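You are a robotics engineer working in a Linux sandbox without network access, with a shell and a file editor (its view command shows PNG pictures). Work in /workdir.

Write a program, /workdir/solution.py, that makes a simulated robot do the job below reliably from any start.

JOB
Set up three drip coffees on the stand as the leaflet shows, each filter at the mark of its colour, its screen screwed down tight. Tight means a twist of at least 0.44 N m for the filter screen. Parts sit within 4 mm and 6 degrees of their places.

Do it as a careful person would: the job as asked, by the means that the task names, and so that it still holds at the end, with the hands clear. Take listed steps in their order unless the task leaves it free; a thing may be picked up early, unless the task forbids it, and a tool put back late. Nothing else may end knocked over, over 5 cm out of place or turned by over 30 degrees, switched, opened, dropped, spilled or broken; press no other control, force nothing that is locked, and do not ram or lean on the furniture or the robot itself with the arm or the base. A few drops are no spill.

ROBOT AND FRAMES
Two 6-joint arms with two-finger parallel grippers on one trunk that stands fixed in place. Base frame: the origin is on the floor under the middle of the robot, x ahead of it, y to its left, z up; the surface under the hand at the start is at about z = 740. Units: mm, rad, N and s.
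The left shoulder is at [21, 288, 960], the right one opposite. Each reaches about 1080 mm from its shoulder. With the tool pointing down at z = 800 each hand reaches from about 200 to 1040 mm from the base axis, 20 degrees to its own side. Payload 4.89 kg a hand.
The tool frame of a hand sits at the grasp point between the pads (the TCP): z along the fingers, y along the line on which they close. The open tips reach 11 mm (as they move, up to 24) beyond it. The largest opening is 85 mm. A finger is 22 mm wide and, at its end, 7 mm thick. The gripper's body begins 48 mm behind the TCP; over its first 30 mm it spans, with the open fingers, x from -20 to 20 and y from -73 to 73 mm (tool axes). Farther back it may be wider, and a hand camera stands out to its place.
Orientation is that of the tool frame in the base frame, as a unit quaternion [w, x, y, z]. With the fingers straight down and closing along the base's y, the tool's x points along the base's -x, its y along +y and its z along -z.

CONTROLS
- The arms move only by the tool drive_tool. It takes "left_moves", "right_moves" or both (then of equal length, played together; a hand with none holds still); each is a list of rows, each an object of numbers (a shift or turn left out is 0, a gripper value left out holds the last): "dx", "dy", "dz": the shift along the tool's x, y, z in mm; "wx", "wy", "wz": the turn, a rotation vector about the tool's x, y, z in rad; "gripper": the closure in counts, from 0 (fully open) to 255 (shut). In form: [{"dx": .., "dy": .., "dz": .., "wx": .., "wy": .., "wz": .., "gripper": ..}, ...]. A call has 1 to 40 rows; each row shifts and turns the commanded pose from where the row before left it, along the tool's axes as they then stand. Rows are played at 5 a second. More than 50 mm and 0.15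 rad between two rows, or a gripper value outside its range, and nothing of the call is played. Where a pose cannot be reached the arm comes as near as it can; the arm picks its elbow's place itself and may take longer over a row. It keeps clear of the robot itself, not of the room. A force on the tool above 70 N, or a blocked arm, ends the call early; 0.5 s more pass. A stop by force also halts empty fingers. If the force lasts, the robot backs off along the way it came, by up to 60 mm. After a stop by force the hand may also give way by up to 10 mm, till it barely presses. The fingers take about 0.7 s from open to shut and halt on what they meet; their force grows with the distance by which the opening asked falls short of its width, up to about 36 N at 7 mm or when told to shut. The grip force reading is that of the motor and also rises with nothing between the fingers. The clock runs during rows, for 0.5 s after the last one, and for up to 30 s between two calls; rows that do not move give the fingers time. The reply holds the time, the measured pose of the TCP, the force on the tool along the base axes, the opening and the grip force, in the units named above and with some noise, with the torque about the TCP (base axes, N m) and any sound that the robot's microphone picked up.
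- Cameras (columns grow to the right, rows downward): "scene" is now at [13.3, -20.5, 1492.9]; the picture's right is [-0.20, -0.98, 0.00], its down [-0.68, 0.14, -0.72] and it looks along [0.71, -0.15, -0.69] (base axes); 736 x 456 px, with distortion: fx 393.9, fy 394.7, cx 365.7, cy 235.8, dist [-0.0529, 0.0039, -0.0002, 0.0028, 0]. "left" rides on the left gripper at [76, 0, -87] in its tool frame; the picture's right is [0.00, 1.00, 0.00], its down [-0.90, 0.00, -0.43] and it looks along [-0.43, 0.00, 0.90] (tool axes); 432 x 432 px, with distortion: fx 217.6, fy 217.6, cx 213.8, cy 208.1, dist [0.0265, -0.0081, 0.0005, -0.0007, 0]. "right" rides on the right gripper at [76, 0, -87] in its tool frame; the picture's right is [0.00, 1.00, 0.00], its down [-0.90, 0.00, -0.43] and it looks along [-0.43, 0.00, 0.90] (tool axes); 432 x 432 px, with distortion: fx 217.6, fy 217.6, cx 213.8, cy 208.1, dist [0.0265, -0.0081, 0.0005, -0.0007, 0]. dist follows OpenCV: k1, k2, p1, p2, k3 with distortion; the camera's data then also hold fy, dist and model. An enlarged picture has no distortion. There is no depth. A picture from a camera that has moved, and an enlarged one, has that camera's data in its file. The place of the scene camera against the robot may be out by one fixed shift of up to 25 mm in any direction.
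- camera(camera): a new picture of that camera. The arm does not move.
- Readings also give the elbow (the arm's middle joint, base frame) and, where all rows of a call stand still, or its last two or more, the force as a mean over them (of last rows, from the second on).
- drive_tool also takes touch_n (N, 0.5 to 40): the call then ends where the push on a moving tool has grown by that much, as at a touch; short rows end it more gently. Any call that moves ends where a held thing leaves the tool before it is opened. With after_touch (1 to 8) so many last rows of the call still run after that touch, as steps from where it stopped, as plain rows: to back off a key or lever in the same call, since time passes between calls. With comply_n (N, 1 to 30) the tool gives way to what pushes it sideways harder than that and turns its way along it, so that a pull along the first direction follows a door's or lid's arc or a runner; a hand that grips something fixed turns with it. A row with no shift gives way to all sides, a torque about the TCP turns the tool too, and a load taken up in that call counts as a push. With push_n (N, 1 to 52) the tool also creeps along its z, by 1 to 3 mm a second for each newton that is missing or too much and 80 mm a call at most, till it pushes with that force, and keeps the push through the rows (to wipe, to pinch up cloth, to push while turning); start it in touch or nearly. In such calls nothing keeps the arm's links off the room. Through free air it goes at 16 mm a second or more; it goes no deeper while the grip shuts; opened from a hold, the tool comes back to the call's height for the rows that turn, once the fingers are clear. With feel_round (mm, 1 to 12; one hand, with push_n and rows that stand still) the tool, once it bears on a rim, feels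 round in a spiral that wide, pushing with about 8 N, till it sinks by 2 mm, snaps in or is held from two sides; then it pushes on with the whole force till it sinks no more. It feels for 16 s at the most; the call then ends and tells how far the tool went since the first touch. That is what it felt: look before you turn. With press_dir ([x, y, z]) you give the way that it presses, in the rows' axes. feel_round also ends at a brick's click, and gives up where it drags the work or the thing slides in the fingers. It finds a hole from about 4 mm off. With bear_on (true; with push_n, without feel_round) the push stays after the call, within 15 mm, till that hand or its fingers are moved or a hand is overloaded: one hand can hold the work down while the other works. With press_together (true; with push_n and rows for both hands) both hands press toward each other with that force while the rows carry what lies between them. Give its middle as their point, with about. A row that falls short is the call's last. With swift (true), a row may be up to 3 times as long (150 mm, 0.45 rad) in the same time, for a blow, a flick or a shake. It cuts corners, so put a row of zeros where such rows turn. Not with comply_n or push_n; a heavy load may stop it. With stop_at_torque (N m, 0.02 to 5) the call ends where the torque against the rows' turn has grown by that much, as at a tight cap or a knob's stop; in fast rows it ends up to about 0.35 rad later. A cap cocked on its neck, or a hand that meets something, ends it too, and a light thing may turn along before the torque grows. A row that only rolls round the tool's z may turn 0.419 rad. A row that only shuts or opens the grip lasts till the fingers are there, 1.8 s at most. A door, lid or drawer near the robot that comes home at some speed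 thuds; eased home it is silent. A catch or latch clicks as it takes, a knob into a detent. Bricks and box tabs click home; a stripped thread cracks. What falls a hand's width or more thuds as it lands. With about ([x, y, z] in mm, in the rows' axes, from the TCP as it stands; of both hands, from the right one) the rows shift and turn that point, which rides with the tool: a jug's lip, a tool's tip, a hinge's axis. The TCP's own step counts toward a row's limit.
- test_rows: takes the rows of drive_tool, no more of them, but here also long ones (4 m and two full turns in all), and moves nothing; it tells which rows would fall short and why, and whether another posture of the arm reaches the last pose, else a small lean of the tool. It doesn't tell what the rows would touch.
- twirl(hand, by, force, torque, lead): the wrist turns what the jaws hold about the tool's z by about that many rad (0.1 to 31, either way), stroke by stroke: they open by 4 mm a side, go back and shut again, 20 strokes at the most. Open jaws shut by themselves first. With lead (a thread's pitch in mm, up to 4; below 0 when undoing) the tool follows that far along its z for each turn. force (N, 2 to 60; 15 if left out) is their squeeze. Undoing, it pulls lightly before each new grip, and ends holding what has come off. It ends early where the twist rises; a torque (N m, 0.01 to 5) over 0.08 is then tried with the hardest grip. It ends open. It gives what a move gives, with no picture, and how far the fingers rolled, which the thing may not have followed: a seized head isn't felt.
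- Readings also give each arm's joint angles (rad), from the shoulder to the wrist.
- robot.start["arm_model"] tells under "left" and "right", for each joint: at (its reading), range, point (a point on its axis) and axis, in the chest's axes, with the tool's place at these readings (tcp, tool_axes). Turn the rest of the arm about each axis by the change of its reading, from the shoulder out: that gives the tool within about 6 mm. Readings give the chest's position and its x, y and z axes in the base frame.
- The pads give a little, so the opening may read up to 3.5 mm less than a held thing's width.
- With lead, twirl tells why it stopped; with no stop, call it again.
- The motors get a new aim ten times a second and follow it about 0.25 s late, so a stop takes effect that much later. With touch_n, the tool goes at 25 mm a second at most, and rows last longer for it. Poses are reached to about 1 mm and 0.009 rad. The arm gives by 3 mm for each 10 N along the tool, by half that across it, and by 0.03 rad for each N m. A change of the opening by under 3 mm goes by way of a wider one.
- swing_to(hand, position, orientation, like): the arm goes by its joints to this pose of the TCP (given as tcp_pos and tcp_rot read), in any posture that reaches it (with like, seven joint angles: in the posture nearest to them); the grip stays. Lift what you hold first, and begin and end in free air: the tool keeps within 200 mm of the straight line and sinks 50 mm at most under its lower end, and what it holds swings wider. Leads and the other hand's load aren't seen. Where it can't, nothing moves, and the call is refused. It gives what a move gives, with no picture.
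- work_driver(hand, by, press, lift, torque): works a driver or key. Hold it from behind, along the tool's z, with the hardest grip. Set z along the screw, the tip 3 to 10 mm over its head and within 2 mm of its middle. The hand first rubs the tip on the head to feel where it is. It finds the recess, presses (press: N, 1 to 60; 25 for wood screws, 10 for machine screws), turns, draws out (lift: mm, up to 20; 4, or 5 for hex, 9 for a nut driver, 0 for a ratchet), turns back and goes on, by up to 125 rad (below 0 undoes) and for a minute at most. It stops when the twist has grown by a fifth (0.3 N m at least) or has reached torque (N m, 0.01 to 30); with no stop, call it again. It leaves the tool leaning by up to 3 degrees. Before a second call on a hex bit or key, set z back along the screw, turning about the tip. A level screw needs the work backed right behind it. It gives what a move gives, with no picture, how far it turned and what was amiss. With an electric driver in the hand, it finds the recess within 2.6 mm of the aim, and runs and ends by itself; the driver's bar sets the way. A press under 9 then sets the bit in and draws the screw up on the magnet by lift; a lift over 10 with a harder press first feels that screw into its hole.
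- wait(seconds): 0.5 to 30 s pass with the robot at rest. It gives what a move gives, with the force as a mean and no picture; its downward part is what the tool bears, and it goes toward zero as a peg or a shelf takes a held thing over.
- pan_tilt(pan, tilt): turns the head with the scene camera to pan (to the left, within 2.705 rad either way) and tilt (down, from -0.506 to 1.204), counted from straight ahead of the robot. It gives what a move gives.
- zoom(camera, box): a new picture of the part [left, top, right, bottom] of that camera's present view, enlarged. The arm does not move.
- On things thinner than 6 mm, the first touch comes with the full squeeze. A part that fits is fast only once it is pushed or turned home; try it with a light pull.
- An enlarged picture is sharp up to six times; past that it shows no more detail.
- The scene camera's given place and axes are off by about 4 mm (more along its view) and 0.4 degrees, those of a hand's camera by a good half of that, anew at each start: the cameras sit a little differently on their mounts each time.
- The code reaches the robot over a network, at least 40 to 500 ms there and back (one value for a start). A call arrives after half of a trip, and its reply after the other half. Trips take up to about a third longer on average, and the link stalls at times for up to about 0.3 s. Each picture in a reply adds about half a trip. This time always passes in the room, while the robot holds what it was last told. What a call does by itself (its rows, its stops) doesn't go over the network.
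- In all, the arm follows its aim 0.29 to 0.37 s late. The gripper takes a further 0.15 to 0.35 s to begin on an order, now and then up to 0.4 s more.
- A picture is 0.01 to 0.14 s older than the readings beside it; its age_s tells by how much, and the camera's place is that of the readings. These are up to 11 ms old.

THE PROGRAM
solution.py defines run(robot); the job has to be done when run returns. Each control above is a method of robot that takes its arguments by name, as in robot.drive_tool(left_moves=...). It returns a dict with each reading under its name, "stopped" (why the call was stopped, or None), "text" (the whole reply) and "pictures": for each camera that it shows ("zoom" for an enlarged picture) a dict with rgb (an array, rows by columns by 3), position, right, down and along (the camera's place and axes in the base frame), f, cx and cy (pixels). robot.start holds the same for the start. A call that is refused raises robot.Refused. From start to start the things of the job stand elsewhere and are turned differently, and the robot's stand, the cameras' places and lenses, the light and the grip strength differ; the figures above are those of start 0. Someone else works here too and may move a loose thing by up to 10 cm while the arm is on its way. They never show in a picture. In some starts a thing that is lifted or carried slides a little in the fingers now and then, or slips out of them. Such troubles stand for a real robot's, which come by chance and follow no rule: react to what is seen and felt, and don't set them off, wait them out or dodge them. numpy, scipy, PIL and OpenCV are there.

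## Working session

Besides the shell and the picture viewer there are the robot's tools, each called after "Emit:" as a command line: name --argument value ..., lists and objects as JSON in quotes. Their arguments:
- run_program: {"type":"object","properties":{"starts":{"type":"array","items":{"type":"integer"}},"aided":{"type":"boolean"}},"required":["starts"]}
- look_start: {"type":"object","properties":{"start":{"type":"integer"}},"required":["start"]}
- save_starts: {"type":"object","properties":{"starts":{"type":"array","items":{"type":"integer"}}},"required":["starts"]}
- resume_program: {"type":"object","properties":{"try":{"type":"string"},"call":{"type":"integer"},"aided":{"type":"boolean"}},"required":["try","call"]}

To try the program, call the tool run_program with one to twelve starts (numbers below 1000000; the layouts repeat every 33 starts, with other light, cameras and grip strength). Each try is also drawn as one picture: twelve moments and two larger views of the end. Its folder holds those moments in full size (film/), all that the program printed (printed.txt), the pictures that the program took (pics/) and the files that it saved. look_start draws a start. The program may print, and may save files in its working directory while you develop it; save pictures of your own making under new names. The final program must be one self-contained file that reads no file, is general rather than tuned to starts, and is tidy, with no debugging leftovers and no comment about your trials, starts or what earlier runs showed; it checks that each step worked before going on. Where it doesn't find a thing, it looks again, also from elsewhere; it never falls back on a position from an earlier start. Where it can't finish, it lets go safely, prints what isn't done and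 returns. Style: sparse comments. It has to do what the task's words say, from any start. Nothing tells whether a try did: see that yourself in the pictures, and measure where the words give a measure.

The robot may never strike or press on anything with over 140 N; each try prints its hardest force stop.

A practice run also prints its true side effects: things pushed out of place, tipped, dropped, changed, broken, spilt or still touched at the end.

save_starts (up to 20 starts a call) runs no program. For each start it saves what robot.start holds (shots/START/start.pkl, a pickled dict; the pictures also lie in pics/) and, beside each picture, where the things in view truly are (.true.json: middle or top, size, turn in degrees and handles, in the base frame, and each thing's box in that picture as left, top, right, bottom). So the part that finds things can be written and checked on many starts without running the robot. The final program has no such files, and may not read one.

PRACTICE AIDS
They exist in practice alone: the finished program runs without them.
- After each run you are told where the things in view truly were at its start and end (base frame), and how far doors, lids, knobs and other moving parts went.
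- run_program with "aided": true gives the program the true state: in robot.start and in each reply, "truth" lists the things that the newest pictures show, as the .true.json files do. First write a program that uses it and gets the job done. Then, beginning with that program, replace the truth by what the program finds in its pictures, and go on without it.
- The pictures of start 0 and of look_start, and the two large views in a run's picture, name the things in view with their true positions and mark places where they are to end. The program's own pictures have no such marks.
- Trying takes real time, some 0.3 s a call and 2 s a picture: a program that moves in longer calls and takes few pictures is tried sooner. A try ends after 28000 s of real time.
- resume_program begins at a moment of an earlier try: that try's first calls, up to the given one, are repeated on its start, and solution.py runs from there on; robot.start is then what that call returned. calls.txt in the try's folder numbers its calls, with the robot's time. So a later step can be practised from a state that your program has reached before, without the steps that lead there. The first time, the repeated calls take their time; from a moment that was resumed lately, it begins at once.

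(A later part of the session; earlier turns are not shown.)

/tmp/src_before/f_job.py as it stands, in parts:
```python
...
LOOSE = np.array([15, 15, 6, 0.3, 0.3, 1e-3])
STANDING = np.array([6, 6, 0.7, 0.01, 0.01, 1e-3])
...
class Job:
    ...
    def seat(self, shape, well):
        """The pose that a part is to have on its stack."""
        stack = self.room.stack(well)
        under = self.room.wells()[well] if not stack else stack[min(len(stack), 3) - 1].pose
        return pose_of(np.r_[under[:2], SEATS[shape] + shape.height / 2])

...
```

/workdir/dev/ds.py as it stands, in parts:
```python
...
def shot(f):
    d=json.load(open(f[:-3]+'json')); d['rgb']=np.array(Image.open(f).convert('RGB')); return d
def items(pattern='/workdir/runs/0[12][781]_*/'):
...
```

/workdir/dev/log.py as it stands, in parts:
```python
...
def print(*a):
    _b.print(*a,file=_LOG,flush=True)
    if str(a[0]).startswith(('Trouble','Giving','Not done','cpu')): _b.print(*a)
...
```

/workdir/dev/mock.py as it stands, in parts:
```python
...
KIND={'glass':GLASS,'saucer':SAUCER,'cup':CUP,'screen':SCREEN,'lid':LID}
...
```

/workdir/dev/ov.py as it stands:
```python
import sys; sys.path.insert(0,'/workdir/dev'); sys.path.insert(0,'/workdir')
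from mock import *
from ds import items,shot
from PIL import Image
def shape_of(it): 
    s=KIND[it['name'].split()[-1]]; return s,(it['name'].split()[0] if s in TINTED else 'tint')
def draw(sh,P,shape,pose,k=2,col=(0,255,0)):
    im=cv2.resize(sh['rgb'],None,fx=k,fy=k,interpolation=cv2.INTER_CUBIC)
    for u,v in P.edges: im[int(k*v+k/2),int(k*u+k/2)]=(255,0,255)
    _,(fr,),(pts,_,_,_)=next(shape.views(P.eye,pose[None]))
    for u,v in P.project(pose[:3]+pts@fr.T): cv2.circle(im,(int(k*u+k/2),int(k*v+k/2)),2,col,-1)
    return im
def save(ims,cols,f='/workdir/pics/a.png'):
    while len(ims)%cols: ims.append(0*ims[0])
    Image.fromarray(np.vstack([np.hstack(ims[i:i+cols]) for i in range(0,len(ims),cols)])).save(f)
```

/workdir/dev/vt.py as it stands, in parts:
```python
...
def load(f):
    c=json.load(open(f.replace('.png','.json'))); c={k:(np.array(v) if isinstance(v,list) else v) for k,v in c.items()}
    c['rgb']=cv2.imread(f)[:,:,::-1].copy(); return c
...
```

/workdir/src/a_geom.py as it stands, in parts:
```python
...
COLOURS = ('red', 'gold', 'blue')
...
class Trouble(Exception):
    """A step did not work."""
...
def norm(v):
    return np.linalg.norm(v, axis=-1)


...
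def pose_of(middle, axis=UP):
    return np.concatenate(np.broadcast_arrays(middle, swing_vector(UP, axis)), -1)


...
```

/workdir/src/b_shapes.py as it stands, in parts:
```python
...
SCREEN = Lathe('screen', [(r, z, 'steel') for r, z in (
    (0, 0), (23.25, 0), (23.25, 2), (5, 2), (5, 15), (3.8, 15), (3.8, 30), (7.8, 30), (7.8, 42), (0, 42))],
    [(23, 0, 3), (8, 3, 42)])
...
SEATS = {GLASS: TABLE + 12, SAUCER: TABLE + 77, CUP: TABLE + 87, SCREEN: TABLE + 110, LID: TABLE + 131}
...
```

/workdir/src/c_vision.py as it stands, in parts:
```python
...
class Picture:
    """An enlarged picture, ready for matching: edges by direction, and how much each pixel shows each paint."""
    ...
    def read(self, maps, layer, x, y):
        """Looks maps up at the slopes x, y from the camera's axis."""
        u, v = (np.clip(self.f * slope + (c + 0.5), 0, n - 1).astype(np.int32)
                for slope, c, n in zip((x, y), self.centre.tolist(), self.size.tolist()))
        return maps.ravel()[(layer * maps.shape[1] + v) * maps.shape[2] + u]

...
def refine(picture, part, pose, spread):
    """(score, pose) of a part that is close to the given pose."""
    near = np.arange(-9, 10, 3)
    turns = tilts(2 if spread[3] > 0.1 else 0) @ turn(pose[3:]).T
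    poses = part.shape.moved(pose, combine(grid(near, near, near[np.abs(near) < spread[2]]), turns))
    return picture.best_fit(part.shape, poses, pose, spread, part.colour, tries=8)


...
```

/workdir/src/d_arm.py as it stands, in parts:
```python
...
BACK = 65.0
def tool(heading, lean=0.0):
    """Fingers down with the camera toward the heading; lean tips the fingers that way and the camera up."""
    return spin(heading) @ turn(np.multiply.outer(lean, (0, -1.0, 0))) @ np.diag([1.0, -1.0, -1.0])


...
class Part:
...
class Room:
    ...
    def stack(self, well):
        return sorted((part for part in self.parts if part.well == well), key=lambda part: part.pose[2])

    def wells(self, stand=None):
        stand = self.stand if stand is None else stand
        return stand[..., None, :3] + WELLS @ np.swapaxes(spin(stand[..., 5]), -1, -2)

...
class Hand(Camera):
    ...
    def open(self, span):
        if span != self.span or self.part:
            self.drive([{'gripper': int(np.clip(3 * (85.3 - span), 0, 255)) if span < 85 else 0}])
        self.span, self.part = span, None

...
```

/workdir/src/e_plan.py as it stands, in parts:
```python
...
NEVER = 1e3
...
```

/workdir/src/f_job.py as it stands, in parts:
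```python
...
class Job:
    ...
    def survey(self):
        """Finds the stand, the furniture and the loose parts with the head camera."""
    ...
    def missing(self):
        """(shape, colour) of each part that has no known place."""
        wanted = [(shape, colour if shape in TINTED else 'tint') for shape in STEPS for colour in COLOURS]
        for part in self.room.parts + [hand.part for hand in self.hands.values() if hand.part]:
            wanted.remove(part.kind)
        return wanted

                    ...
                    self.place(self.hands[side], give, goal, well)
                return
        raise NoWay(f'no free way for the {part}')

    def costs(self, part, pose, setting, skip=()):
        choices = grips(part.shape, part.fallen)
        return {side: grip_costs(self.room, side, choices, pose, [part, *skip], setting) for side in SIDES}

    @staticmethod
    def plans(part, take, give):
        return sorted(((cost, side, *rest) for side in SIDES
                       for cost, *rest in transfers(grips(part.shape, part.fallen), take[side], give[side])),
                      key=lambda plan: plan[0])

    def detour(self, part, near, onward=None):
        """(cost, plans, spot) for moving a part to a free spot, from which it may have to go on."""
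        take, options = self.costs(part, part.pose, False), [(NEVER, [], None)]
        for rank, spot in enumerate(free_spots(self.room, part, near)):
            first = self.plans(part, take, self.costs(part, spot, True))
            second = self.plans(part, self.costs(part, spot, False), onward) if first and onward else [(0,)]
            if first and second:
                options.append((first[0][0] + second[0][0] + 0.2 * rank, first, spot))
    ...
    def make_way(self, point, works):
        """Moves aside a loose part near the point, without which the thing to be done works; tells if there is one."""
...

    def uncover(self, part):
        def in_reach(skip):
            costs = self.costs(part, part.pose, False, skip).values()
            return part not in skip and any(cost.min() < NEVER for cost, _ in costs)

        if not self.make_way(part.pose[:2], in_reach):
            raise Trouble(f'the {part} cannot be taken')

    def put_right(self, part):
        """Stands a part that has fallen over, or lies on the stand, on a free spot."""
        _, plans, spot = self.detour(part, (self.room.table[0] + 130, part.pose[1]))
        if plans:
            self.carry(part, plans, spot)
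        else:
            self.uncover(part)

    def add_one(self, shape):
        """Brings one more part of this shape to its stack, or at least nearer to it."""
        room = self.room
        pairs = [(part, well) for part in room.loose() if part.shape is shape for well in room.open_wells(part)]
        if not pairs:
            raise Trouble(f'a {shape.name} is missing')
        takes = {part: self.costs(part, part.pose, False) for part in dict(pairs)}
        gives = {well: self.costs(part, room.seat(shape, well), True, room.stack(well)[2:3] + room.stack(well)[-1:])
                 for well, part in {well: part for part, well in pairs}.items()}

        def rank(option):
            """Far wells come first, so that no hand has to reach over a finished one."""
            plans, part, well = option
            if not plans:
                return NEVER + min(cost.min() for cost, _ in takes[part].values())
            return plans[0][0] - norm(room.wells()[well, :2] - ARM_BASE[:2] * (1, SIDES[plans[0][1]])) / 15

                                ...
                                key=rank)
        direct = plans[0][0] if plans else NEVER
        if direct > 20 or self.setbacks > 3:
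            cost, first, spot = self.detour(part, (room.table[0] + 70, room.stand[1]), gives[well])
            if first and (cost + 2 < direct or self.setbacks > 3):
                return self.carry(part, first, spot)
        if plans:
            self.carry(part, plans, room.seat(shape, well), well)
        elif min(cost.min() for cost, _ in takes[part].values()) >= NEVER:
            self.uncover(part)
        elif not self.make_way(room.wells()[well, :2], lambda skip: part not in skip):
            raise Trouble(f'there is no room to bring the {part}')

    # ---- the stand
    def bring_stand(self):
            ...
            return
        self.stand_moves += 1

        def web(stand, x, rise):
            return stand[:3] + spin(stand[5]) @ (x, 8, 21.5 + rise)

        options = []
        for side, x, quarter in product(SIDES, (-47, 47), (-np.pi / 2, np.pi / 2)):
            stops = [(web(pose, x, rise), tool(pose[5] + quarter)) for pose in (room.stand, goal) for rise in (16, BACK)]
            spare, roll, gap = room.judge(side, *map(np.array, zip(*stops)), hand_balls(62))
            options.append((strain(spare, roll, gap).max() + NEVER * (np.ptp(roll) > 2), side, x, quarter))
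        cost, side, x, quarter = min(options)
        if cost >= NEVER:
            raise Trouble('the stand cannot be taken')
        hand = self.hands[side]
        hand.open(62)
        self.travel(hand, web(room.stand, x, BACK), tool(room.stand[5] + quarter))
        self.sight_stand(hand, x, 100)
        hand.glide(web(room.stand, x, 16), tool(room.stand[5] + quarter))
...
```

```bash
cd /workdir && python - <<'E'
def sub(f,a,b):
    s=open(f).read(); assert s.count(a)==1,(f,a,s.count(a)); open(f,'w').write(s.replace(a,b))
F='/workdir/src/f_job.py'
sub(F,'''            stops = [(web(pose, x, rise), tool(pose[5] + quarter)) for pose in (room.stand, goal) for rise in (16, BACK)]
''','''            stops = [(web(pose, x, rise), tool(pose[5] + quarter))
                     for pose in (room.stand, goal) for rise in (16, BACK)]
''')
sub(F,'''    def uncover(self, part):
        def in_reach(skip):
            costs = self.costs(part, part.pose, False, skip).values()
            return part not in skip and any(cost.min() < NEVER for cost, _ in costs)

        if not self.make_way(part.pose[:2], in_reach):
            raise Trouble(f'the {part} cannot be taken')
''','''    def uncover(self, part, pose, setting, seat=()):
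        """Clears the way for taking a part, or for setting it down."""
        def works(skip):
            return part not in skip and self.least(self.costs(part, pose, setting, [*seat, *skip])) < NEVER

        if not self.make_way(pose[:2], works):
            raise Trouble(f'there is no room to move the {part}')
''')
sub(F,'''            self.uncover(part)

    def add_one''','''            self.uncover(part, part.pose, False)

    def add_one''')
sub(F,'''        gives = {well: self.costs(part, room.seat(shape, well), True, room.stack(well)[2:3] + room.stack(well)[-1:])
''','''        seats = [room.stack(well)[2:3] + room.stack(well)[-1:] for well in range(3)]
        gives = {well: self.costs(part, room.seat(shape, well), True, seats[well])
''')
sub(F,"NEVER + min(cost.min() for cost, _ in takes[part].values())","NEVER + self.least(takes[part])")
sub(F,'''        elif min(cost.min() for cost, _ in takes[part].values()) >= NEVER:
            self.uncover(part)
        elif not self.make_way(room.wells()[well, :2], lambda skip: part not in skip):
            raise Trouble(f'there is no room to bring the {part}')
''','''        elif self.least(gives[well]) < NEVER:
            self.uncover(part, part.pose, False)
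        else:
            self.uncover(part, room.seat(shape, well), True, seats[well])
''')
sub(F,'''    @staticmethod
    def plans(''','''    @staticmethod
    def least(costs):
        return min(cost.min() for cost, _ in costs.values())

    @staticmethod
    def plans(''')
E
cat > dev/t3.py <<'E'
"""Offline survey on logged overview pictures; saves rooms."""
import sys; sys.path.insert(0,'/workdir/dev')
from mock import *
from ds import shot
import os
def kind(name):
    sh=KIND.get(name.split()[-1]); c=name.split()[0]
    return sh,(c if c in COLOURS else 'tint')
def truth(s): return json.load(open(glob.glob(f'/workdir/shots/{s}/pics/*scene*.true.json')[0]))['things']
class B:
    def __init__(s,files): s.start=pickle.load(open('shots/3/start.pkl','rb')); s.f=list(files)
    def pan_tilt(s,**k): pass
    def zoom(s,**k): return {'pictures':{'zoom':shot(s.f.pop(0))}}
if __name__=='__main__':
  import collections; SC=collections.defaultdict(list)
  fp=find_parts
  for d in sorted(glob.glob('runs/018_start*')):
    s=int(d.split('start')[1]); j=Job(B(sorted(glob.glob(d+'/pics/*_zoom.png'),key=lambda f:int(os.path.basename(f).split('_')[0]))[:4])); j.park=lambda h:None
    log=[]
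    def find_parts(*a):
        r=fp(*a); log.extend((a[1],a[2],sc,p) for sc,p in r); return r
    t=time.time(); j.survey(); T=truth(s); st=[x for x in T if 'stand' in x['name']][0]; sh=np.array(st['centre'])-j.room.stand[:3]
    err=[min((norm(p.pose[:3]+sh-x['centre']) for x in T if kind(x['name'])==p.kind),default=-1) for p in j.room.parts]
    true=collections.defaultdict(float); false=0
    for shp,c,sc,p in log:
        e,i=min(((norm(p[:3]+sh-x['centre']),i) for i,x in enumerate(T) if kind(x['name'])==(shp,c)),default=(99,0))
        if e<25: true[i]=max(true[i],sc)
        elif sc>false: false=sc; fn=shp.name
    print(s,'%.0fs'%(time.time()-t),[(a.name,b) for a,b in j.missing()],'err',np.round(sorted(err)[-3:]),'low',[(T[i]['name'][-6:],round(float(v),2)) for i,v in sorted(true.items(),key=lambda x:x[1])[:3]],'false %.2f'%false,fn,np.round(j.room.table[:2]+sh[:2]),flush=True)
E
python dev/t3.py > /tmp/t3.out 2>&1 &
cat > dev/chk.py <<'E'
import sys; sys.path.insert(0,'/workdir/dev')
from ov import *
import collections
I=[it for it in items() if it['kind'] in('check','seat') and it['well']!='None' and norm(it['est']-it['truth'])<12]
out=[]
for it in I:
    shape,colour=shape_of(it); P=Picture(shot(it['file']),it['mount'])
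    if shape is SCREEN: continue
    goal=pose_of(np.r_[it['goal'][:2],SEATS[shape]+shape.height/2]); part=Part(shape,colour,goal)
    s1,p1=refine(P,part,goal,STANDING); s2,p2=refine(P,part,goal,LOOSE)
    out.append((it['run'],it['n'],it['kind'],shape.name,s1,s2,p1[:3]-it['truth'],p2[:3]-it['truth'],np.degrees(norm(p2[3:5])),it['ttilt'],it['truth'][2]-goal[2],p2[2]-goal[2]))
    o=out[-1]
    if o[9]>1 or abs(o[10])>1.5 or s2-s1>.04 or o[8]>4 or s1<.5 or norm(o[6][:2])>1.8: print(*o[:4],'%.2f %.2f'%(s1,s2),np.round(o[6],1),np.round(o[7],1),'tilt %.1f true %d dz %.1f est %.1f'%o[8:],flush=True)
for nm in KIND:
    O=[o for o in out if o[3]==nm and o[9]<2 and abs(o[10])<1.5]
    if O: print(nm,len(O),'s1 %.2f'%np.mean([o[4] for o in O]),'xy1 rms %.2f'%np.sqrt(np.mean([o[6][:2]@o[6][:2] for o in O])),'xy2 rms %.2f'%np.sqrt(np.mean([o[7][:2]@o[7][:2] for o in O])),'z2 %.2f sd %.2f'%(np.mean([o[7][2] for o in O]),np.std([o[7][2] for o in O])),'tilt',np.round(np.percentile([o[8] for o in O],[50,90,100]),1))
E
OMP_NUM_THREADS=1 python dev/chk.py; wait; cat /tmp/t3.out
```

```text
018_start1 187 seat saucer 0.78 0.79 [-0.5  0.2  0.1] [-0.7  0.5  1.7] tilt 7.5 true 0 dz 0.5 est 2.2
018_start1 415 seat cup 0.45 0.48 [-1.1 -0.7  0.1] [-1.4 -0.3 -0.1] tilt 1.0 true 0 dz 0.0 est -0.1
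018_start11 52 check glass 0.60 0.92 [-2.8  1.5 -0.4] [-0.7 -0.  -0.2] tilt 4.8 true 5 dz 2.0 est 1.8
018_start11 124 check saucer 0.87 0.82 [-0.5  0.2 -0.1] [-0.5 -0.   0.5] tilt 7.8 true 0 dz 0.5 est 1.0
018_start11 159 seat glass 0.63 0.87 [-1.5  1.1 -0.4] [ 0.6 -0.4 -0. ] tilt 4.9 true 5 dz 2.0 est 2.0
018_start11 252 seat glass 0.59 0.80 [-1.   1.2 -0.7] [ 0.5 -0.7 -0.4] tilt 4.7 true 5 dz 2.0 est 1.6
018_start11 332 seat glass 0.59 0.79 [-0.3  1.6 -0.6] [ 0.6 -0.8 -0.2] tilt 4.8 true 5 dz 2.0 est 1.8
018_start11 402 seat glass 0.59 0.85 [-2.1  0.7 -1.1] [-0.7 -0.5 -0.2] tilt 5.0 true 5 dz 2.0 est 1.8
018_start11 433 seat saucer 0.76 0.77 [ 0.2 -0.2  0. ] [-0.1  0.1  1.2] tilt 9.6 true 0 dz 0.5 est 1.7
018_start16 96 check glass 0.67 0.89 [-1.   1.6 -1.4] [ 0.4 -0.  -0.3] tilt 5.1 true 5 dz 2.0 est 1.7
018_start16 282 seat saucer 0.78 0.79 [ 0.3  0.  -0.1] [0.3 0.4 1.5] tilt 7.5 true 0 dz 0.5 est 2.0
018_start16 304 seat saucer 0.75 0.79 [-0.1  0.2 -0. ] [0.3 0.2 1.7] tilt 8.2 true 0 dz 0.5 est 2.2
018_start16 321 seat saucer 0.77 0.79 [-0.1  0.6 -0.3] [0.2 0.9 1. ] tilt 6.9 true 0 dz 0.5 est 1.5
018_start2 381 seat cup 0.49 0.50 [-0.7  0.4 -0.1] [-0.8  0.5 -0.2] tilt 0.8 true 0 dz 0.0 est -0.2
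018_start8 165 seat saucer 0.84 0.76 [ 0.4  0.3 -0.2] [ 1.6 -0.2 -3. ] tilt 9.1 true 0 dz 0.5 est -2.5
018_start9 211 seat saucer 0.77 0.79 [-0.3 -0.4  0. ] [-0.3 -0.1  1.6] tilt 6.6 true 0 dz 0.5 est 2.1
018_start9 387 seat cup 0.46 0.39 [-0.1 -0.1  0.1] [-0.5  1.6  0.2] tilt 3.9 true 0 dz 0.0 est 0.2
glass 66 s1 0.86 xy1 rms 0.66 xy2 rms 0.69 z2 -0.19 sd 0.21 tilt [0.3 0.7 1.1]
saucer 61 s1 0.84 xy1 rms 0.65 xy2 rms 0.69 z2 0.04 sd 0.65 tilt [0.4 6.9 9.6]
cup 54 s1 0.78 xy1 rms 0.71 xy2 rms 0.81 z2 -0.10 sd 0.36 tilt [0.5 0.9 3.9]
Traceback (most recent call last):
  File "/workdir/dev/t3.py", line 29, in <module>
    print(s,'%.0fs'%(time.time()-t),[(a.name,b) for a,b in j.missing()],'err',np.round(sorted(err)[-3:]),'low',[(T[i]['name'][-6:],round(float(v),2)) for i,v in sorted(true.items(),key=lambda x:x[1])[:3]],'false %.2f'%false,fn,np.round(j.room.table[:2]+sh[:2]),flush=True)
                                                                                                                                                                                                                                ^^
NameError: name 'fn' is not defined. Did you mean: 'fp'?
```

```bash
cd /workdir; ls; wc -l src/*.py dev/*.py; cat build.sh
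```

```text
build.sh
dev
dump.py
mont.py
pics
runs
shots
solution.py
src
start0
stats.py
    88 src/a_geom.py
   143 src/b_shapes.py
   252 src/c_vision.py
   397 src/d_arm.py
   190 src/e_plan.py
   654 src/f_job.py
    16 dev/chk.py
    26 dev/ds.py
    15 dev/err.py
    81 dev/log.py
    53 dev/m1.py
    12 dev/m2.py
    21 dev/m3.py
    22 dev/m4.py
    20 dev/meas.py
    34 dev/mock.py
     3 dev/only_survey.py
    15 dev/ov.py
    26 dev/radii.py
    19 dev/t1.py
    16 dev/t2.py
    29 dev/t3.py
    22 dev/t4.py
    13 dev/tw.py
    24 dev/vt.py
   106 dev/x0.py
    43 dev/x1.py
  2340 total
#!/bin/bash
cd /workdir; cat src/[a-y]_*.py > solution.py; if [ -n "$1" ]; then cat "$@" >> solution.py; fi; python -c "import ast;ast.parse(open('solution.py').read())"
```

```bash
cd /workdir; cat src/a_geom.py src/b_shapes.py
```

```text
"""Sets up three drip coffees on their stand: glass, saucer, cup, screen (screwed tight), lid."""
from contextlib import contextmanager, suppress
from copy import copy
from functools import lru_cache
from itertools import product

import cv2
import numpy as np
from scipy.optimize import least_squares, linear_sum_assignment
from scipy.spatial import cKDTree
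from scipy.spatial.transform import Rotation

TABLE = 740.0
UP = np.array([0.0, 0.0, 1.0])
COLOURS = ('red', 'gold', 'blue')
PAINTS = COLOURS + ('dark', 'milk', 'steel', 'wood', 'bamboo', 'paper', 'tint')


class Trouble(Exception):
    """A step did not work."""


class NoWay(Trouble):
    """No free path was found, and nothing has moved."""


# ---------------------------------------------------------------- geometry

def norm(v):
    return np.linalg.norm(v, axis=-1)


def unit(v):
    return v / np.maximum(norm(v), 1e-9)[..., None]


def dot(a, b):
    return (a * b).sum(-1)


def turn(vector):
    vector = np.asarray(vector, float)
    return Rotation.from_rotvec(vector.reshape(-1, 3)).as_matrix().reshape(vector.shape + (3,))


def turn_vector(matrix):
    return Rotation.from_matrix(matrix).as_rotvec()


def spin(angle):
    return turn(np.multiply.outer(angle, UP))


def swing_vector(a, b):
    """The shortest rotation that takes direction a to direction b."""
    axis = np.cross(a, b)
    return unit(axis) * np.arctan2(norm(axis), dot(a, b))[..., None]


def swing(a, b):
    return turn(swing_vector(a, b))


def axis_of(pose):
    """A pose is the place of a thing's middle and its turn as a rotation vector."""
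    return turn(pose[..., 3:])[..., 2]


def pose_of(middle, axis=UP):
    return np.concatenate(np.broadcast_arrays(middle, swing_vector(UP, axis)), -1)


def apply(matrix, vector):
    return (matrix @ np.asarray(vector)[..., None])[..., 0]


def grid(*axes):
    return np.stack(np.meshgrid(*axes, indexing='ij'), -1).reshape(-1, len(axes))


def ring(radius, z, count):
    a = (np.arange(count) + 0.5) * 2 * np.pi / count
    return np.stack([radius * np.cos(a), radius * np.sin(a), np.full(count, float(z))], 1)


def ramp(x, low, high):
    return np.clip((x - low) / (high - low), 0, 1)


# ---------------------------------------------------------------- shapes

def circle_edge(radius, z, spacing, centre=(0, 0, 0)):
    points = ring(radius, z, max(10, int(2 * np.pi * radius / spacing)))
    return points + centre, unit(np.cross(UP, points))


def line_edges(corners, spacing):
    edges = []
    for a, b in zip(np.array(corners[:-1], float), np.array(corners[1:], float)):
        count = max(1, round(norm(b - a) / spacing))
        along = (np.arange(count)[:, None] + 0.5) / count
        edges.append((a + along * (b - a), np.tile(unit(b - a), (count, 1))))
    return edges


def rectangle(x, y, width, depth, z):
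    return [(x + i * width / 2, y + j * depth / 2, z) for i, j in ((-1, -1), (1, -1), (1, 1), (-1, 1), (-1, -1))]


def join(pairs):
    return tuple(np.concatenate(column) for column in zip(*pairs))


class Rigid:
    """A thing that turns only about the vertical: its edges, and spots of known paint."""
    moved, offset = np.add, np.subtract

    def __init__(self, edges, spots):
        self.outline = join(edges) + join([(np.array(p, float), np.full(len(p), PAINTS.index(paint)))
                                           for paint, p in spots])
        self.radius = norm(self.outline[0]).max()

    def piece(self, x, reach):
        """Only so much of it as lies near a place along its length."""
        points, tangents, spots, paints = self.outline
        edges, painted = (np.abs(p[:, 0] - x) < reach for p in (points, spots))
        piece = copy(self)
        piece.outline = points[edges], tangents[edges], spots[painted], paints[painted]
        return piece

    def views(self, eye, poses):
        for group in np.array_split(np.arange(len(poses)), len(poses) // 20000 + 1):
            yield group, spin(poses[group, 5]), self.outline


class Lathe:
    """A round part. Profiles are (radius, height, paint of the face that follows), from its foot."""

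    def __init__(self, name, profile, blocks, shell=()):
        self.name, self.blocks = name, blocks
        self.radius = max(r for r, _, _ in blocks)
        self.height = max(top for _, _, top in blocks)
        self.faces = [(np.array(a[:2], float), np.array(b[:2], float), a[2])
                      for line in (profile, shell) for a, b in zip(line, line[1:])]
        section = np.zeros((4 * 80, 4 * 45), np.uint8)
        cv2.fillPoly(section, [np.array([(4 * r, 4 * z + 8) for r, z, _ in profile], np.int32)], 1)
        self.section = cv2.erode(section, np.ones((5, 5), np.uint8)).astype(bool)

    def in_sight(self, points, eye):
        rays = points[:, None] + unit(eye - points)[:, None] * np.arange(1, 90, 0.8)[:, None]
        r = np.clip(4 * norm(rays[..., :2]) + 0.5, 0, self.section.shape[1] - 1).astype(int)
        z = np.clip(4 * rays[..., 2] + 8.5, 0, self.section.shape[0] - 1).astype(int)
        return ~self.section[z, r].any(1)

    @lru_cache(maxsize=None)
    def outline(self, elevation, distance):
        """What an eye in the part's x-z plane sees of it, about the part's middle."""
        middle = UP * self.height / 2
        eye = middle + distance * np.array([np.cos(elevation), 0, np.sin(elevation)])
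        spacing = 3 if distance < 500 else 5
        creases = {tuple(end) for face in self.faces for end in face[:2] if end[0] > 2.5}
        edges = [circle_edge(r, z, spacing) for r, z in sorted(creases)]
        spots = []
        for a, b, paint in self.faces:
            out, up = unit(b - a)[::-1] * (1, -1)
            cosine = (a[0] - up * (eye[2] - a[1]) / out) / max(eye[0], 1e-3) if out > 0.1 else 1
            if abs(cosine) < 1 and norm(b - a) > 4:
                for sine in np.sqrt(1 - cosine ** 2) * np.array([-1, 1]):
                    edges += line_edges([(r * cosine, r * sine, z) for r, z in (a, b)],
                                        0.6 * spacing / max(np.cos(elevation), 0.1))
            for r, _, z in line_edges([(a[0], 0, a[1]), (b[0], 0, b[1])], 8)[0][0]:
                points = ring(r, z, max(3, int(r * min(norm(b - a), 8) / 14)))
                facing = dot(out * unit(points * (1, 1, 0)) + up * UP, unit(eye - points)) > 0.25
                if paint:
                    spots.append((points[facing], np.full(facing.sum(), PAINTS.index(paint))))
        (points, tangents), (spots, paints) = join(edges), join(spots)
        seen, shown = self.in_sight(points, eye), self.in_sight(spots, eye)
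        return points[seen] - middle, tangents[seen], spots[shown] - middle, paints[shown]

    def views(self, eye, poses):
        axis, to_eye = axis_of(poses), eye - poses[:, :3]
        side = unit(np.cross(axis, to_eye) + 1e-6)
        frames = np.stack([np.cross(side, axis), side, axis], -1)
        elevation = np.round(np.arcsin(np.clip(dot(axis, unit(to_eye)), -1, 1)) / 0.05)
        keys = elevation + 1j * np.round(8 * np.log(norm(to_eye)))
        for key in np.unique(keys):
            group = np.flatnonzero(keys == key)
            yield group, frames[group], self.outline(0.05 * key.real, np.exp(key.imag / 8))

    @staticmethod
    def moved(poses, steps):
        return pose_of(poses[..., :3] + steps[..., :3], apply(turn(steps[..., 3:]), axis_of(poses)))

    @staticmethod
    def offset(poses, origin):
        return np.concatenate([(poses - origin)[..., :3], swing_vector(axis_of(origin), axis_of(poses))], -1)


GLASS = Lathe('glass', [(0, 8, 'milk'), (21.4, 8, 'milk'), (22, 22, 'milk'), (0, 22, None)], [(28, 0, 72)],
              shell=[(24, 0, None), (28, 72, None), (25, 72, None)])
SAUCER = Lathe('saucer', [(r, z, 'tint') for r, z in (
    (0, 0), (24, 0), (24, 7), (40, 7), (40, 19), (37.7, 19), (37.7, 10), (31.2, 10), (31.2, 16), (29.3, 16),
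    (29.3, 10), (0, 10))], [(24, 0, 7), (40, 7, 19)])
CUP = Lathe('cup', [(0, 0, 'tint'), (28, 0, 'tint'), (28, 50, 'tint'), (25, 50, 'tint'), (25, 18, 'dark'),
                    (0, 18, None)], [(28, 0, 50)])
SCREEN = Lathe('screen', [(r, z, 'steel') for r, z in (
    (0, 0), (23.25, 0), (23.25, 2), (5, 2), (5, 15), (3.8, 15), (3.8, 30), (7.8, 30), (7.8, 42), (0, 42))],
    [(23, 0, 3), (8, 3, 42)])
LID = Lathe('lid', [(r, z, 'tint') for r, z in (
    (0, 0), (24, 0), (24, 6), (29.5, 6), (29.5, 8), (24, 8), (24, 19), (20, 22))]
    + [(9, 22, 'dark'), (9, 36, 'dark'), (0, 36, None)], [(29.5, 0, 8), (24, 8, 22), (9, 22, 36)])
TINTED = (SAUCER, CUP, LID)
STEPS = (GLASS, SAUCER, CUP, SCREEN, LID)
# Height of each part's foot in the stack; the screen's is where it meets the thread.
SEATS = {GLASS: TABLE + 12, SAUCER: TABLE + 77, CUP: TABLE + 87, SCREEN: TABLE + 110, LID: TABLE + 131}
THREAD = 5.0

WELLS = grid([-94.0, 0.0, 94.0], [8.0], [12.0])
MARKS = [grid(x + np.array([-15, 0, 15]), [-40], [12]) for x in WELLS[:, 0]]
STAND = Rigid(line_edges(rectangle(0, 0, 270, 110, 12), 10)
              + [circle_edge(25.7, 0, 5, well) for well in WELLS]
              + [edge for x in WELLS[:, 0] for edge in line_edges(rectangle(x, -40, 50, 18, 12), 6)],
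              [('wood', grid([-128, -47, 47, 128], [-20, 15, 45], [12])), ('tint', np.concatenate(MARKS))])
BOARD = Rigid(line_edges(rectangle(0, 0, 260, 330, 4), 12),
              [('bamboo', grid(np.linspace(-110, 110, 5), np.linspace(-140, 140, 6), [4]))])
LEAFLET = Rigid(line_edges([(0, -213, 0), (0, 213, 0), (150, 213, 265), (150, -213, 265), (0, -213, 0)], 12),
                [('paper', [(150 * t, y, 265 * t) for t in (0.05, 0.5, 0.92) for y in range(-190, 191, 76)])])
TABLE_TOP = Rigid(line_edges([(600, 600, 0), (50, 600, 0)], 15) + line_edges([(0, 550, 0), (0, -550, 0)], 15)
                  + line_edges([(50, -600, 0), (600, -600, 0)], 15),
                  [('steel', grid([15, 200, 400], [-575, 575], [0]))])
```

```bash
cd /workdir; cat src/c_vision.py
```

```text
# ---------------------------------------------------------------- vision

class Picture:
    """An enlarged picture, ready for matching: edges by direction, and how much each pixel shows each paint."""
    BINS, FINE = 12, 5

    def __init__(self, shot, mount=np.zeros(6)):
        self.given = np.array(shot['position']), np.stack([shot['right'], shot['down'], shot['along']], 1)
        self.f, self.centre = float(shot['f']), np.array([shot['cx'], shot['cy']])
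        self.size = np.array(shot['rgb'].shape[1::-1])
        self.remount(mount)
        rgb = cv2.GaussianBlur(np.asarray(shot['rgb'], np.float32), (0, 0), 0.9)
        self.find_edges(rgb)
        self.find_paints(rgb)

    def remount(self, mount):
        eye, axes = self.given
        self.eye, self.axes = eye + axes @ mount[:3], axes @ turn(mount[3:])

    def find_edges(self, rgb):
        gx, gy = (cv2.Sobel(rgb, cv2.CV_32F, *order) / 8 for order in ((1, 0), (0, 1)))
        channel = np.argmax(gx ** 2 + gy ** 2, -1)[..., None]
        gx, gy = (np.take_along_axis(g, channel, -1)[..., 0] for g in (gx, gy))
        strength = np.hypot(gx, gy)
        floor = max(1.5, 2.2 * np.percentile(strength, 30))
        edges = cv2.Canny(np.int16(50 * gx), np.int16(50 * gy), 50 * floor, 90 * floor, L2gradient=True)
        v, u = np.nonzero(edges)
        heading = np.arctan2(gy[v, u], gx[v, u])
        self.gaps = np.empty((self.BINS,) + edges.shape, np.uint8)
        for k, gap in enumerate(self.gaps):
            along = np.cos(2 * heading - 2 * np.pi * k / self.BINS) > 0.8
            blank = np.ones(edges.shape, np.uint8)
            blank[v[along], u[along]] = 0
            gap[:] = np.minimum(self.FINE * cv2.distanceTransform(blank, cv2.DIST_L2, 5), 255)
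        self.gaps[:, [0, -1]] = self.gaps[:, :, [0, -1]] = 255
        self.edges = np.stack([u, v], 1).astype(float)
        self.tree = cKDTree(self.signature(self.edges, heading))

    @staticmethod
    def signature(pixels, heading):
        return np.c_[pixels, 5 * np.cos(2 * heading), 5 * np.sin(2 * heading)]

    def find_paints(self, rgb):
        r, g, b = np.moveaxis(rgb + 4, -1, 0)
        top = np.maximum(np.maximum(r, g), b)
        vivid = 1 - np.minimum(np.minimum(r, g), b) / top
        maps = {'red': ramp(1 - np.maximum(g, b) / r, 0.4, 0.6),
                'gold': ramp(1 - b / g, 0.42, 0.58) * ramp(g / r, 0.52, 0.62) * ramp(g / r, 1.05, 0.95),
                'blue': ramp(1 - r / b, 0.3, 0.5) * ramp(g / b, 0.95, 0.8),
                'dark': ramp(top, 150, 100) * ramp(vivid, 0.65, 0.45),
                'milk': ramp(np.minimum(r, g), 120, 175) * ramp(vivid, 0.36, 0.26) * ramp(b / g, 1.04, 0.97),
                'steel': ramp(vivid, 0.45, 0.2),
                'wood': ramp(g / r, 0.86, 0.76) * ramp(g / r, 0.42, 0.52) * ramp(b / g, 1.1, 1.0),
                'bamboo': ramp(vivid, 0.25, 0.35) * ramp(g / r, 0.66, 0.73) * ramp(g / r, 0.97, 0.9),
                'paper': ramp(top, 140, 190) * ramp(vivid, 0.28, 0.18)}
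        maps['tint'] = np.max([maps[c] for c in COLOURS], 0)
        self.paints = np.stack([np.uint8(255 * maps[p]) for p in PAINTS])
        self.paints[:, [0, -1]] = self.paints[:, :, [0, -1]] = 0

    def project(self, points):
        local = (points - self.eye) @ self.axes
        return self.centre + self.f * local[..., :2] / np.maximum(local[..., 2:], 1)

    def scale(self, points):
        """Pixels to a millimetre."""
        return self.f / np.maximum((points - self.eye) @ self.axes[:, 2], 1)

    def shows(self, points, border=0):
        pixels = self.project(points)
        return ((pixels > border) & (pixels < self.size - 1 - border)).all(-1)

    def read(self, maps, layer, x, y):
        """Looks maps up at the slopes x, y from the camera's axis."""
        u, v = (np.clip(self.f * slope + (c + 0.5), 0, n - 1).astype(np.int32)
                for slope, c, n in zip((x, y), self.centre.tolist(), self.size.tolist()))
        return maps.ravel()[(layer * maps.shape[1] + v) * maps.shape[2] + u]

    def batches(self, shape, poses):
        """For like poses: their numbers, middles and axes as the camera sees them, and the model's outline."""
        for group, frames, outline in shape.views(self.eye, poses):
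            middles = np.float32((poses[group, :3] - self.eye) @ self.axes).T[..., None]
            frames = np.float32(self.axes.T @ frames).transpose(1, 0, 2)
            for i in range(0, len(group), 400):
                yield group[i:i + 400], middles[:, i:i + 400], frames[:, i:i + 400], outline

    def paint_match(self, shape, poses, colour='tint'):
        match = np.zeros(len(poses))
        for batch, middle, frames, (_, _, spots, paints) in self.batches(shape, poses):
            layer = np.where(paints == PAINTS.index('tint'), PAINTS.index(colour), paints)
            x, y, z = middle + frames @ np.float32(spots.T)
            match[batch] = self.read(self.paints, layer, x / z, y / z).sum(1) / (255 * max(1, len(spots)))
        return match

    def edge_match(self, shape, poses, slack):
        match = np.zeros(len(poses))
        for batch, middle, frames, (points, tangents, _, _) in self.batches(shape, poses):
            (x, y, z), (dx, dy, dz) = middle + frames @ np.float32(points.T), frames @ np.float32(tangents.T)
            x, y = x / z, y / z
            layer = np.rint(np.arctan2(dx - x * dz, y * dz - dy) * (self.BINS / np.pi)).astype(np.int32)
            gap = self.read(self.gaps, layer % self.BINS, x, y) / (self.FINE * (1.2 + slack * self.f / middle[2]))
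            match[batch] = np.maximum(0, 1 - gap * gap).mean(1)
        return match

    def pull(self, points, tangents, slack):
        """The picture's edges nearest to a model's: their places, normals and weights."""
        pixels = self.project(points)
        along = self.project(points + 0.1 * tangents) - pixels
        heading = np.arctan2(along[:, 0], -along[:, 1])
        gap, nearest = self.tree.query(self.signature(pixels, heading))
        weight = 1 / (1 + (gap / (1.2 + slack * self.scale(points))) ** 2) ** 2
        return self.edges[nearest], np.stack([np.cos(heading), np.sin(heading)], 1), weight

    def fit(self, shape, pose, prior, spread, slacks):
        """Slides a model onto the edges. spread is how far each figure of the pose may be from the prior."""
        for slack in slacks:
            _, (frame,), (points, tangents, _, _) = next(shape.views(self.eye, pose[None]))
            arms = points @ frame.T
            targets, normals, weight = self.pull(pose[:3] + arms, tangents @ frame.T, slack)
            pixels = self.project(pose[:3] + arms)
            slope = np.stack([dot(self.project(pose[:3] + arms + 0.01 * e) - pixels, normals) / 0.01
                              for e in np.eye(3)], 1)
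            slope = np.c_[slope, np.cross(arms, slope)]
            weighted = slope.T * weight / 4
            pull = weighted @ dot(targets - pixels, normals) - shape.offset(pose, prior) / spread ** 2
            pose = shape.moved(pose, np.linalg.solve(weighted @ slope + np.diag(spread ** -2), pull))
        return pose

    def best_fit(self, shape, poses, prior, spread, colour='tint', tries=5, slack=3.0):
        """Fits from the most likely of the poses, then from around the best; gives its score and pose."""
        def rate(poses, slack):
            return self.edge_match(shape, poses, slack) - 0.012 * norm(shape.offset(poses, prior) / spread) ** 2

        rng = np.random.default_rng(0)
        jitter = np.minimum(spread, np.repeat([1.5, 1.8 / shape.radius], 3))
        fits = []
        for _ in range(2):
            order = np.argsort(-rate(poses, slack))[:tries]
            fits += [self.fit(shape, poses[i], prior, spread, np.geomspace(0.8 * slack, 0.3, 6)) for i in order]
            scores = rate(np.array(fits), 0.5)
            best = fits[np.argmax(scores)]
            poses, slack = shape.moved(best, jitter * rng.normal(size=(600, 6))), 1.0
        return scores.max() * np.sqrt(self.paint_match(shape, best[None], colour)[0]), best


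def best_of(sights):
    return max(sights, key=lambda sight: sight[0], default=(0.0, None))


def tilts(most):
    """Tilts about a sixth of a radian apart."""
    return np.concatenate([np.zeros((1, 3))] + [ring(0.17 * k, 0, 6 * k) for k in range(1, most + 1)])


def combine(places, turns):
    return np.c_[np.repeat(places, len(turns), 0), np.tile(turns, (len(places), 1))]


def peaks(poses, scores, apart, count):
    """Groups of good poses, best first, that lie apart from each other."""
    order = np.argsort(-scores)[:4000]
    for _ in range(count):
        if not len(order):
            return
        near = norm(poses[order, :2] - poses[order[0], :2]) < apart
        yield poses[order[near][:40]]
        order = order[~near]


# How far a pose may be from what is expected, in mm and rad.
STANDING = np.array([6, 6, 0.7, 0.01, 0.01, 0.01])
HELD = np.array([8, 8, 8, 0.25, 0.25, 0.25])
LOOSE = np.array([15, 15, 6, 0.3, 0.3, 0.3])
RESTING = np.array([50, 50, 3, 0.25, 0.25, 0.25])
ANYHOW = np.array([50, 50, 50, 1.0, 1.0, 1.0])
SHIFTED = np.array([15, 15, 1e-2, 1e-5, 1e-5, 0.06])
FLAT = np.array([50, 50, 1e-2, 1e-5, 1e-5, 1.0])
EVERY_WAY = np.concatenate([ring(np.sin(a), np.cos(a), max(1, round(18 * np.sin(a))))
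                            for a in np.radians([1, 22, 45, 68, 90, 111, 132, 155, 178])])


def refine(picture, part, pose, spread):
    """(score, pose) of a part that is close to the given pose."""
    near = np.arange(-9, 10, 3)
    turns = tilts(2 if spread[3] > 0.1 else 0) @ turn(pose[3:]).T
    poses = part.shape.moved(pose, combine(grid(near, near, near[np.abs(near) < spread[2]]), turns))
    return picture.best_fit(part.shape, poses, pose, spread, part.colour, tries=8)


def find_parts(picture, shape, colour, area):
    """(score, pose) of likely parts of one kind that stand on the given points of the table."""
    places = np.c_[area, np.full(len(area), TABLE + 5 + shape.height / 2)]
    places = places[picture.shows(places, 0.7 * shape.radius * picture.scale(places)[:, None])]
    upright = combine(places, tilts(0))
    paint = picture.paint_match(shape, upright, colour)
    upright, paint = upright[paint > 0.35], paint[paint > 0.35]
    rough = np.sqrt(paint) * picture.edge_match(shape, upright, 4.0)
    poses = combine(upright[np.argsort(-rough)[:500], :3], tilts(2))
    scores = picture.edge_match(shape, poses, 2.5) * np.sqrt(picture.paint_match(shape, poses, colour))
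    return [picture.best_fit(shape, group, group[0] * (1, 1, 1, 0, 0, 0), RESTING, colour, tries=2)
            for group in peaks(poses[scores > 0.4], scores[scores > 0.4], 25, 3 if shape in TINTED else 6)]


def find_fallen(picture, shape, colour, places, count, tries):
    """(score, pose) of likely parts of one kind that lie any way up, with their middles near the places."""
    places, rated = places[picture.shows(places)], []
    for axis in EVERY_WAY:
        poses = pose_of(places, axis)
        paint = picture.paint_match(shape, poses, colour)
        poses, paint = poses[paint > 0.25], paint[paint > 0.25]
        scores = np.sqrt(paint) * picture.edge_match(shape, poses, 4.0)
        best = np.argsort(-scores)[:200]
        rated.append((poses[best], scores[best]))
    return [picture.best_fit(shape, group, group[0], ANYHOW, colour, tries, slack=4.0)
            for group in peaks(*join(rated), 25, count)]


def find_rigid(picture, shape, xs, ys, z, degrees, slack, spread=FLAT):
    """(score, pose) of the likeliest place of a stand, board, leaflet or table."""
    poses = combine(grid(xs, ys, [z]), grid([0], [0], np.radians(degrees)))
    paint = picture.paint_match(shape, poses)
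    poses, paint = poses[np.argsort(-paint)[:15000]], np.sort(paint)[::-1][:15000]
    return best_of(picture.best_fit(shape, group, group[0], spread, tries=3, slack=slack)
                   for group in peaks(poses, paint * picture.edge_match(shape, poses, slack), 4 * slack, 5))


def calibrate(pictures, stand):
    """How a hand's camera sits on its mount, and the stand's pose, from views of the stand."""
    points, tangents = STAND.outline[:2]
    matches = []
    for picture in pictures:
        near = np.arange(-45, 46, 5)
        score, pose = find_rigid(picture, STAND, stand[0] + near, stand[1] + near, stand[2],
                                 np.degrees(stand[5]) + np.arange(-4, 5, 2), 5.0, FLAT + (0, 0, 4, 0, 0, 0))
        if score > 0.35:
            stand = np.r_[pose[:2], stand[2:5], pose[5]]
            axes = spin(pose[5])
            matches.append((picture, picture.pull(pose[:3] + points @ axes.T, tangents @ axes.T, 0.6)))
    if len(matches) < 2:
        raise Trouble('the hand camera does not see the stand')

    def misses(x):
        out = [x[:6] / (3, 3, 4, 0.005, 0.005, 0.005)]
        for picture, (targets, normals, weight) in matches:
            picture.remount(x[:6])
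            pixels = picture.project((x[6], x[7], stand[2]) + points @ spin(x[8]).T)
            out.append(np.sqrt(weight) * dot(targets - pixels, normals))
        return np.concatenate(out)

    x = least_squares(misses, np.r_[np.zeros(6), stand[[0, 1, 5]]], loss='soft_l1', x_scale='jac').x
    return x[:6], np.r_[x[6:8], stand[2:5], x[8]]
```

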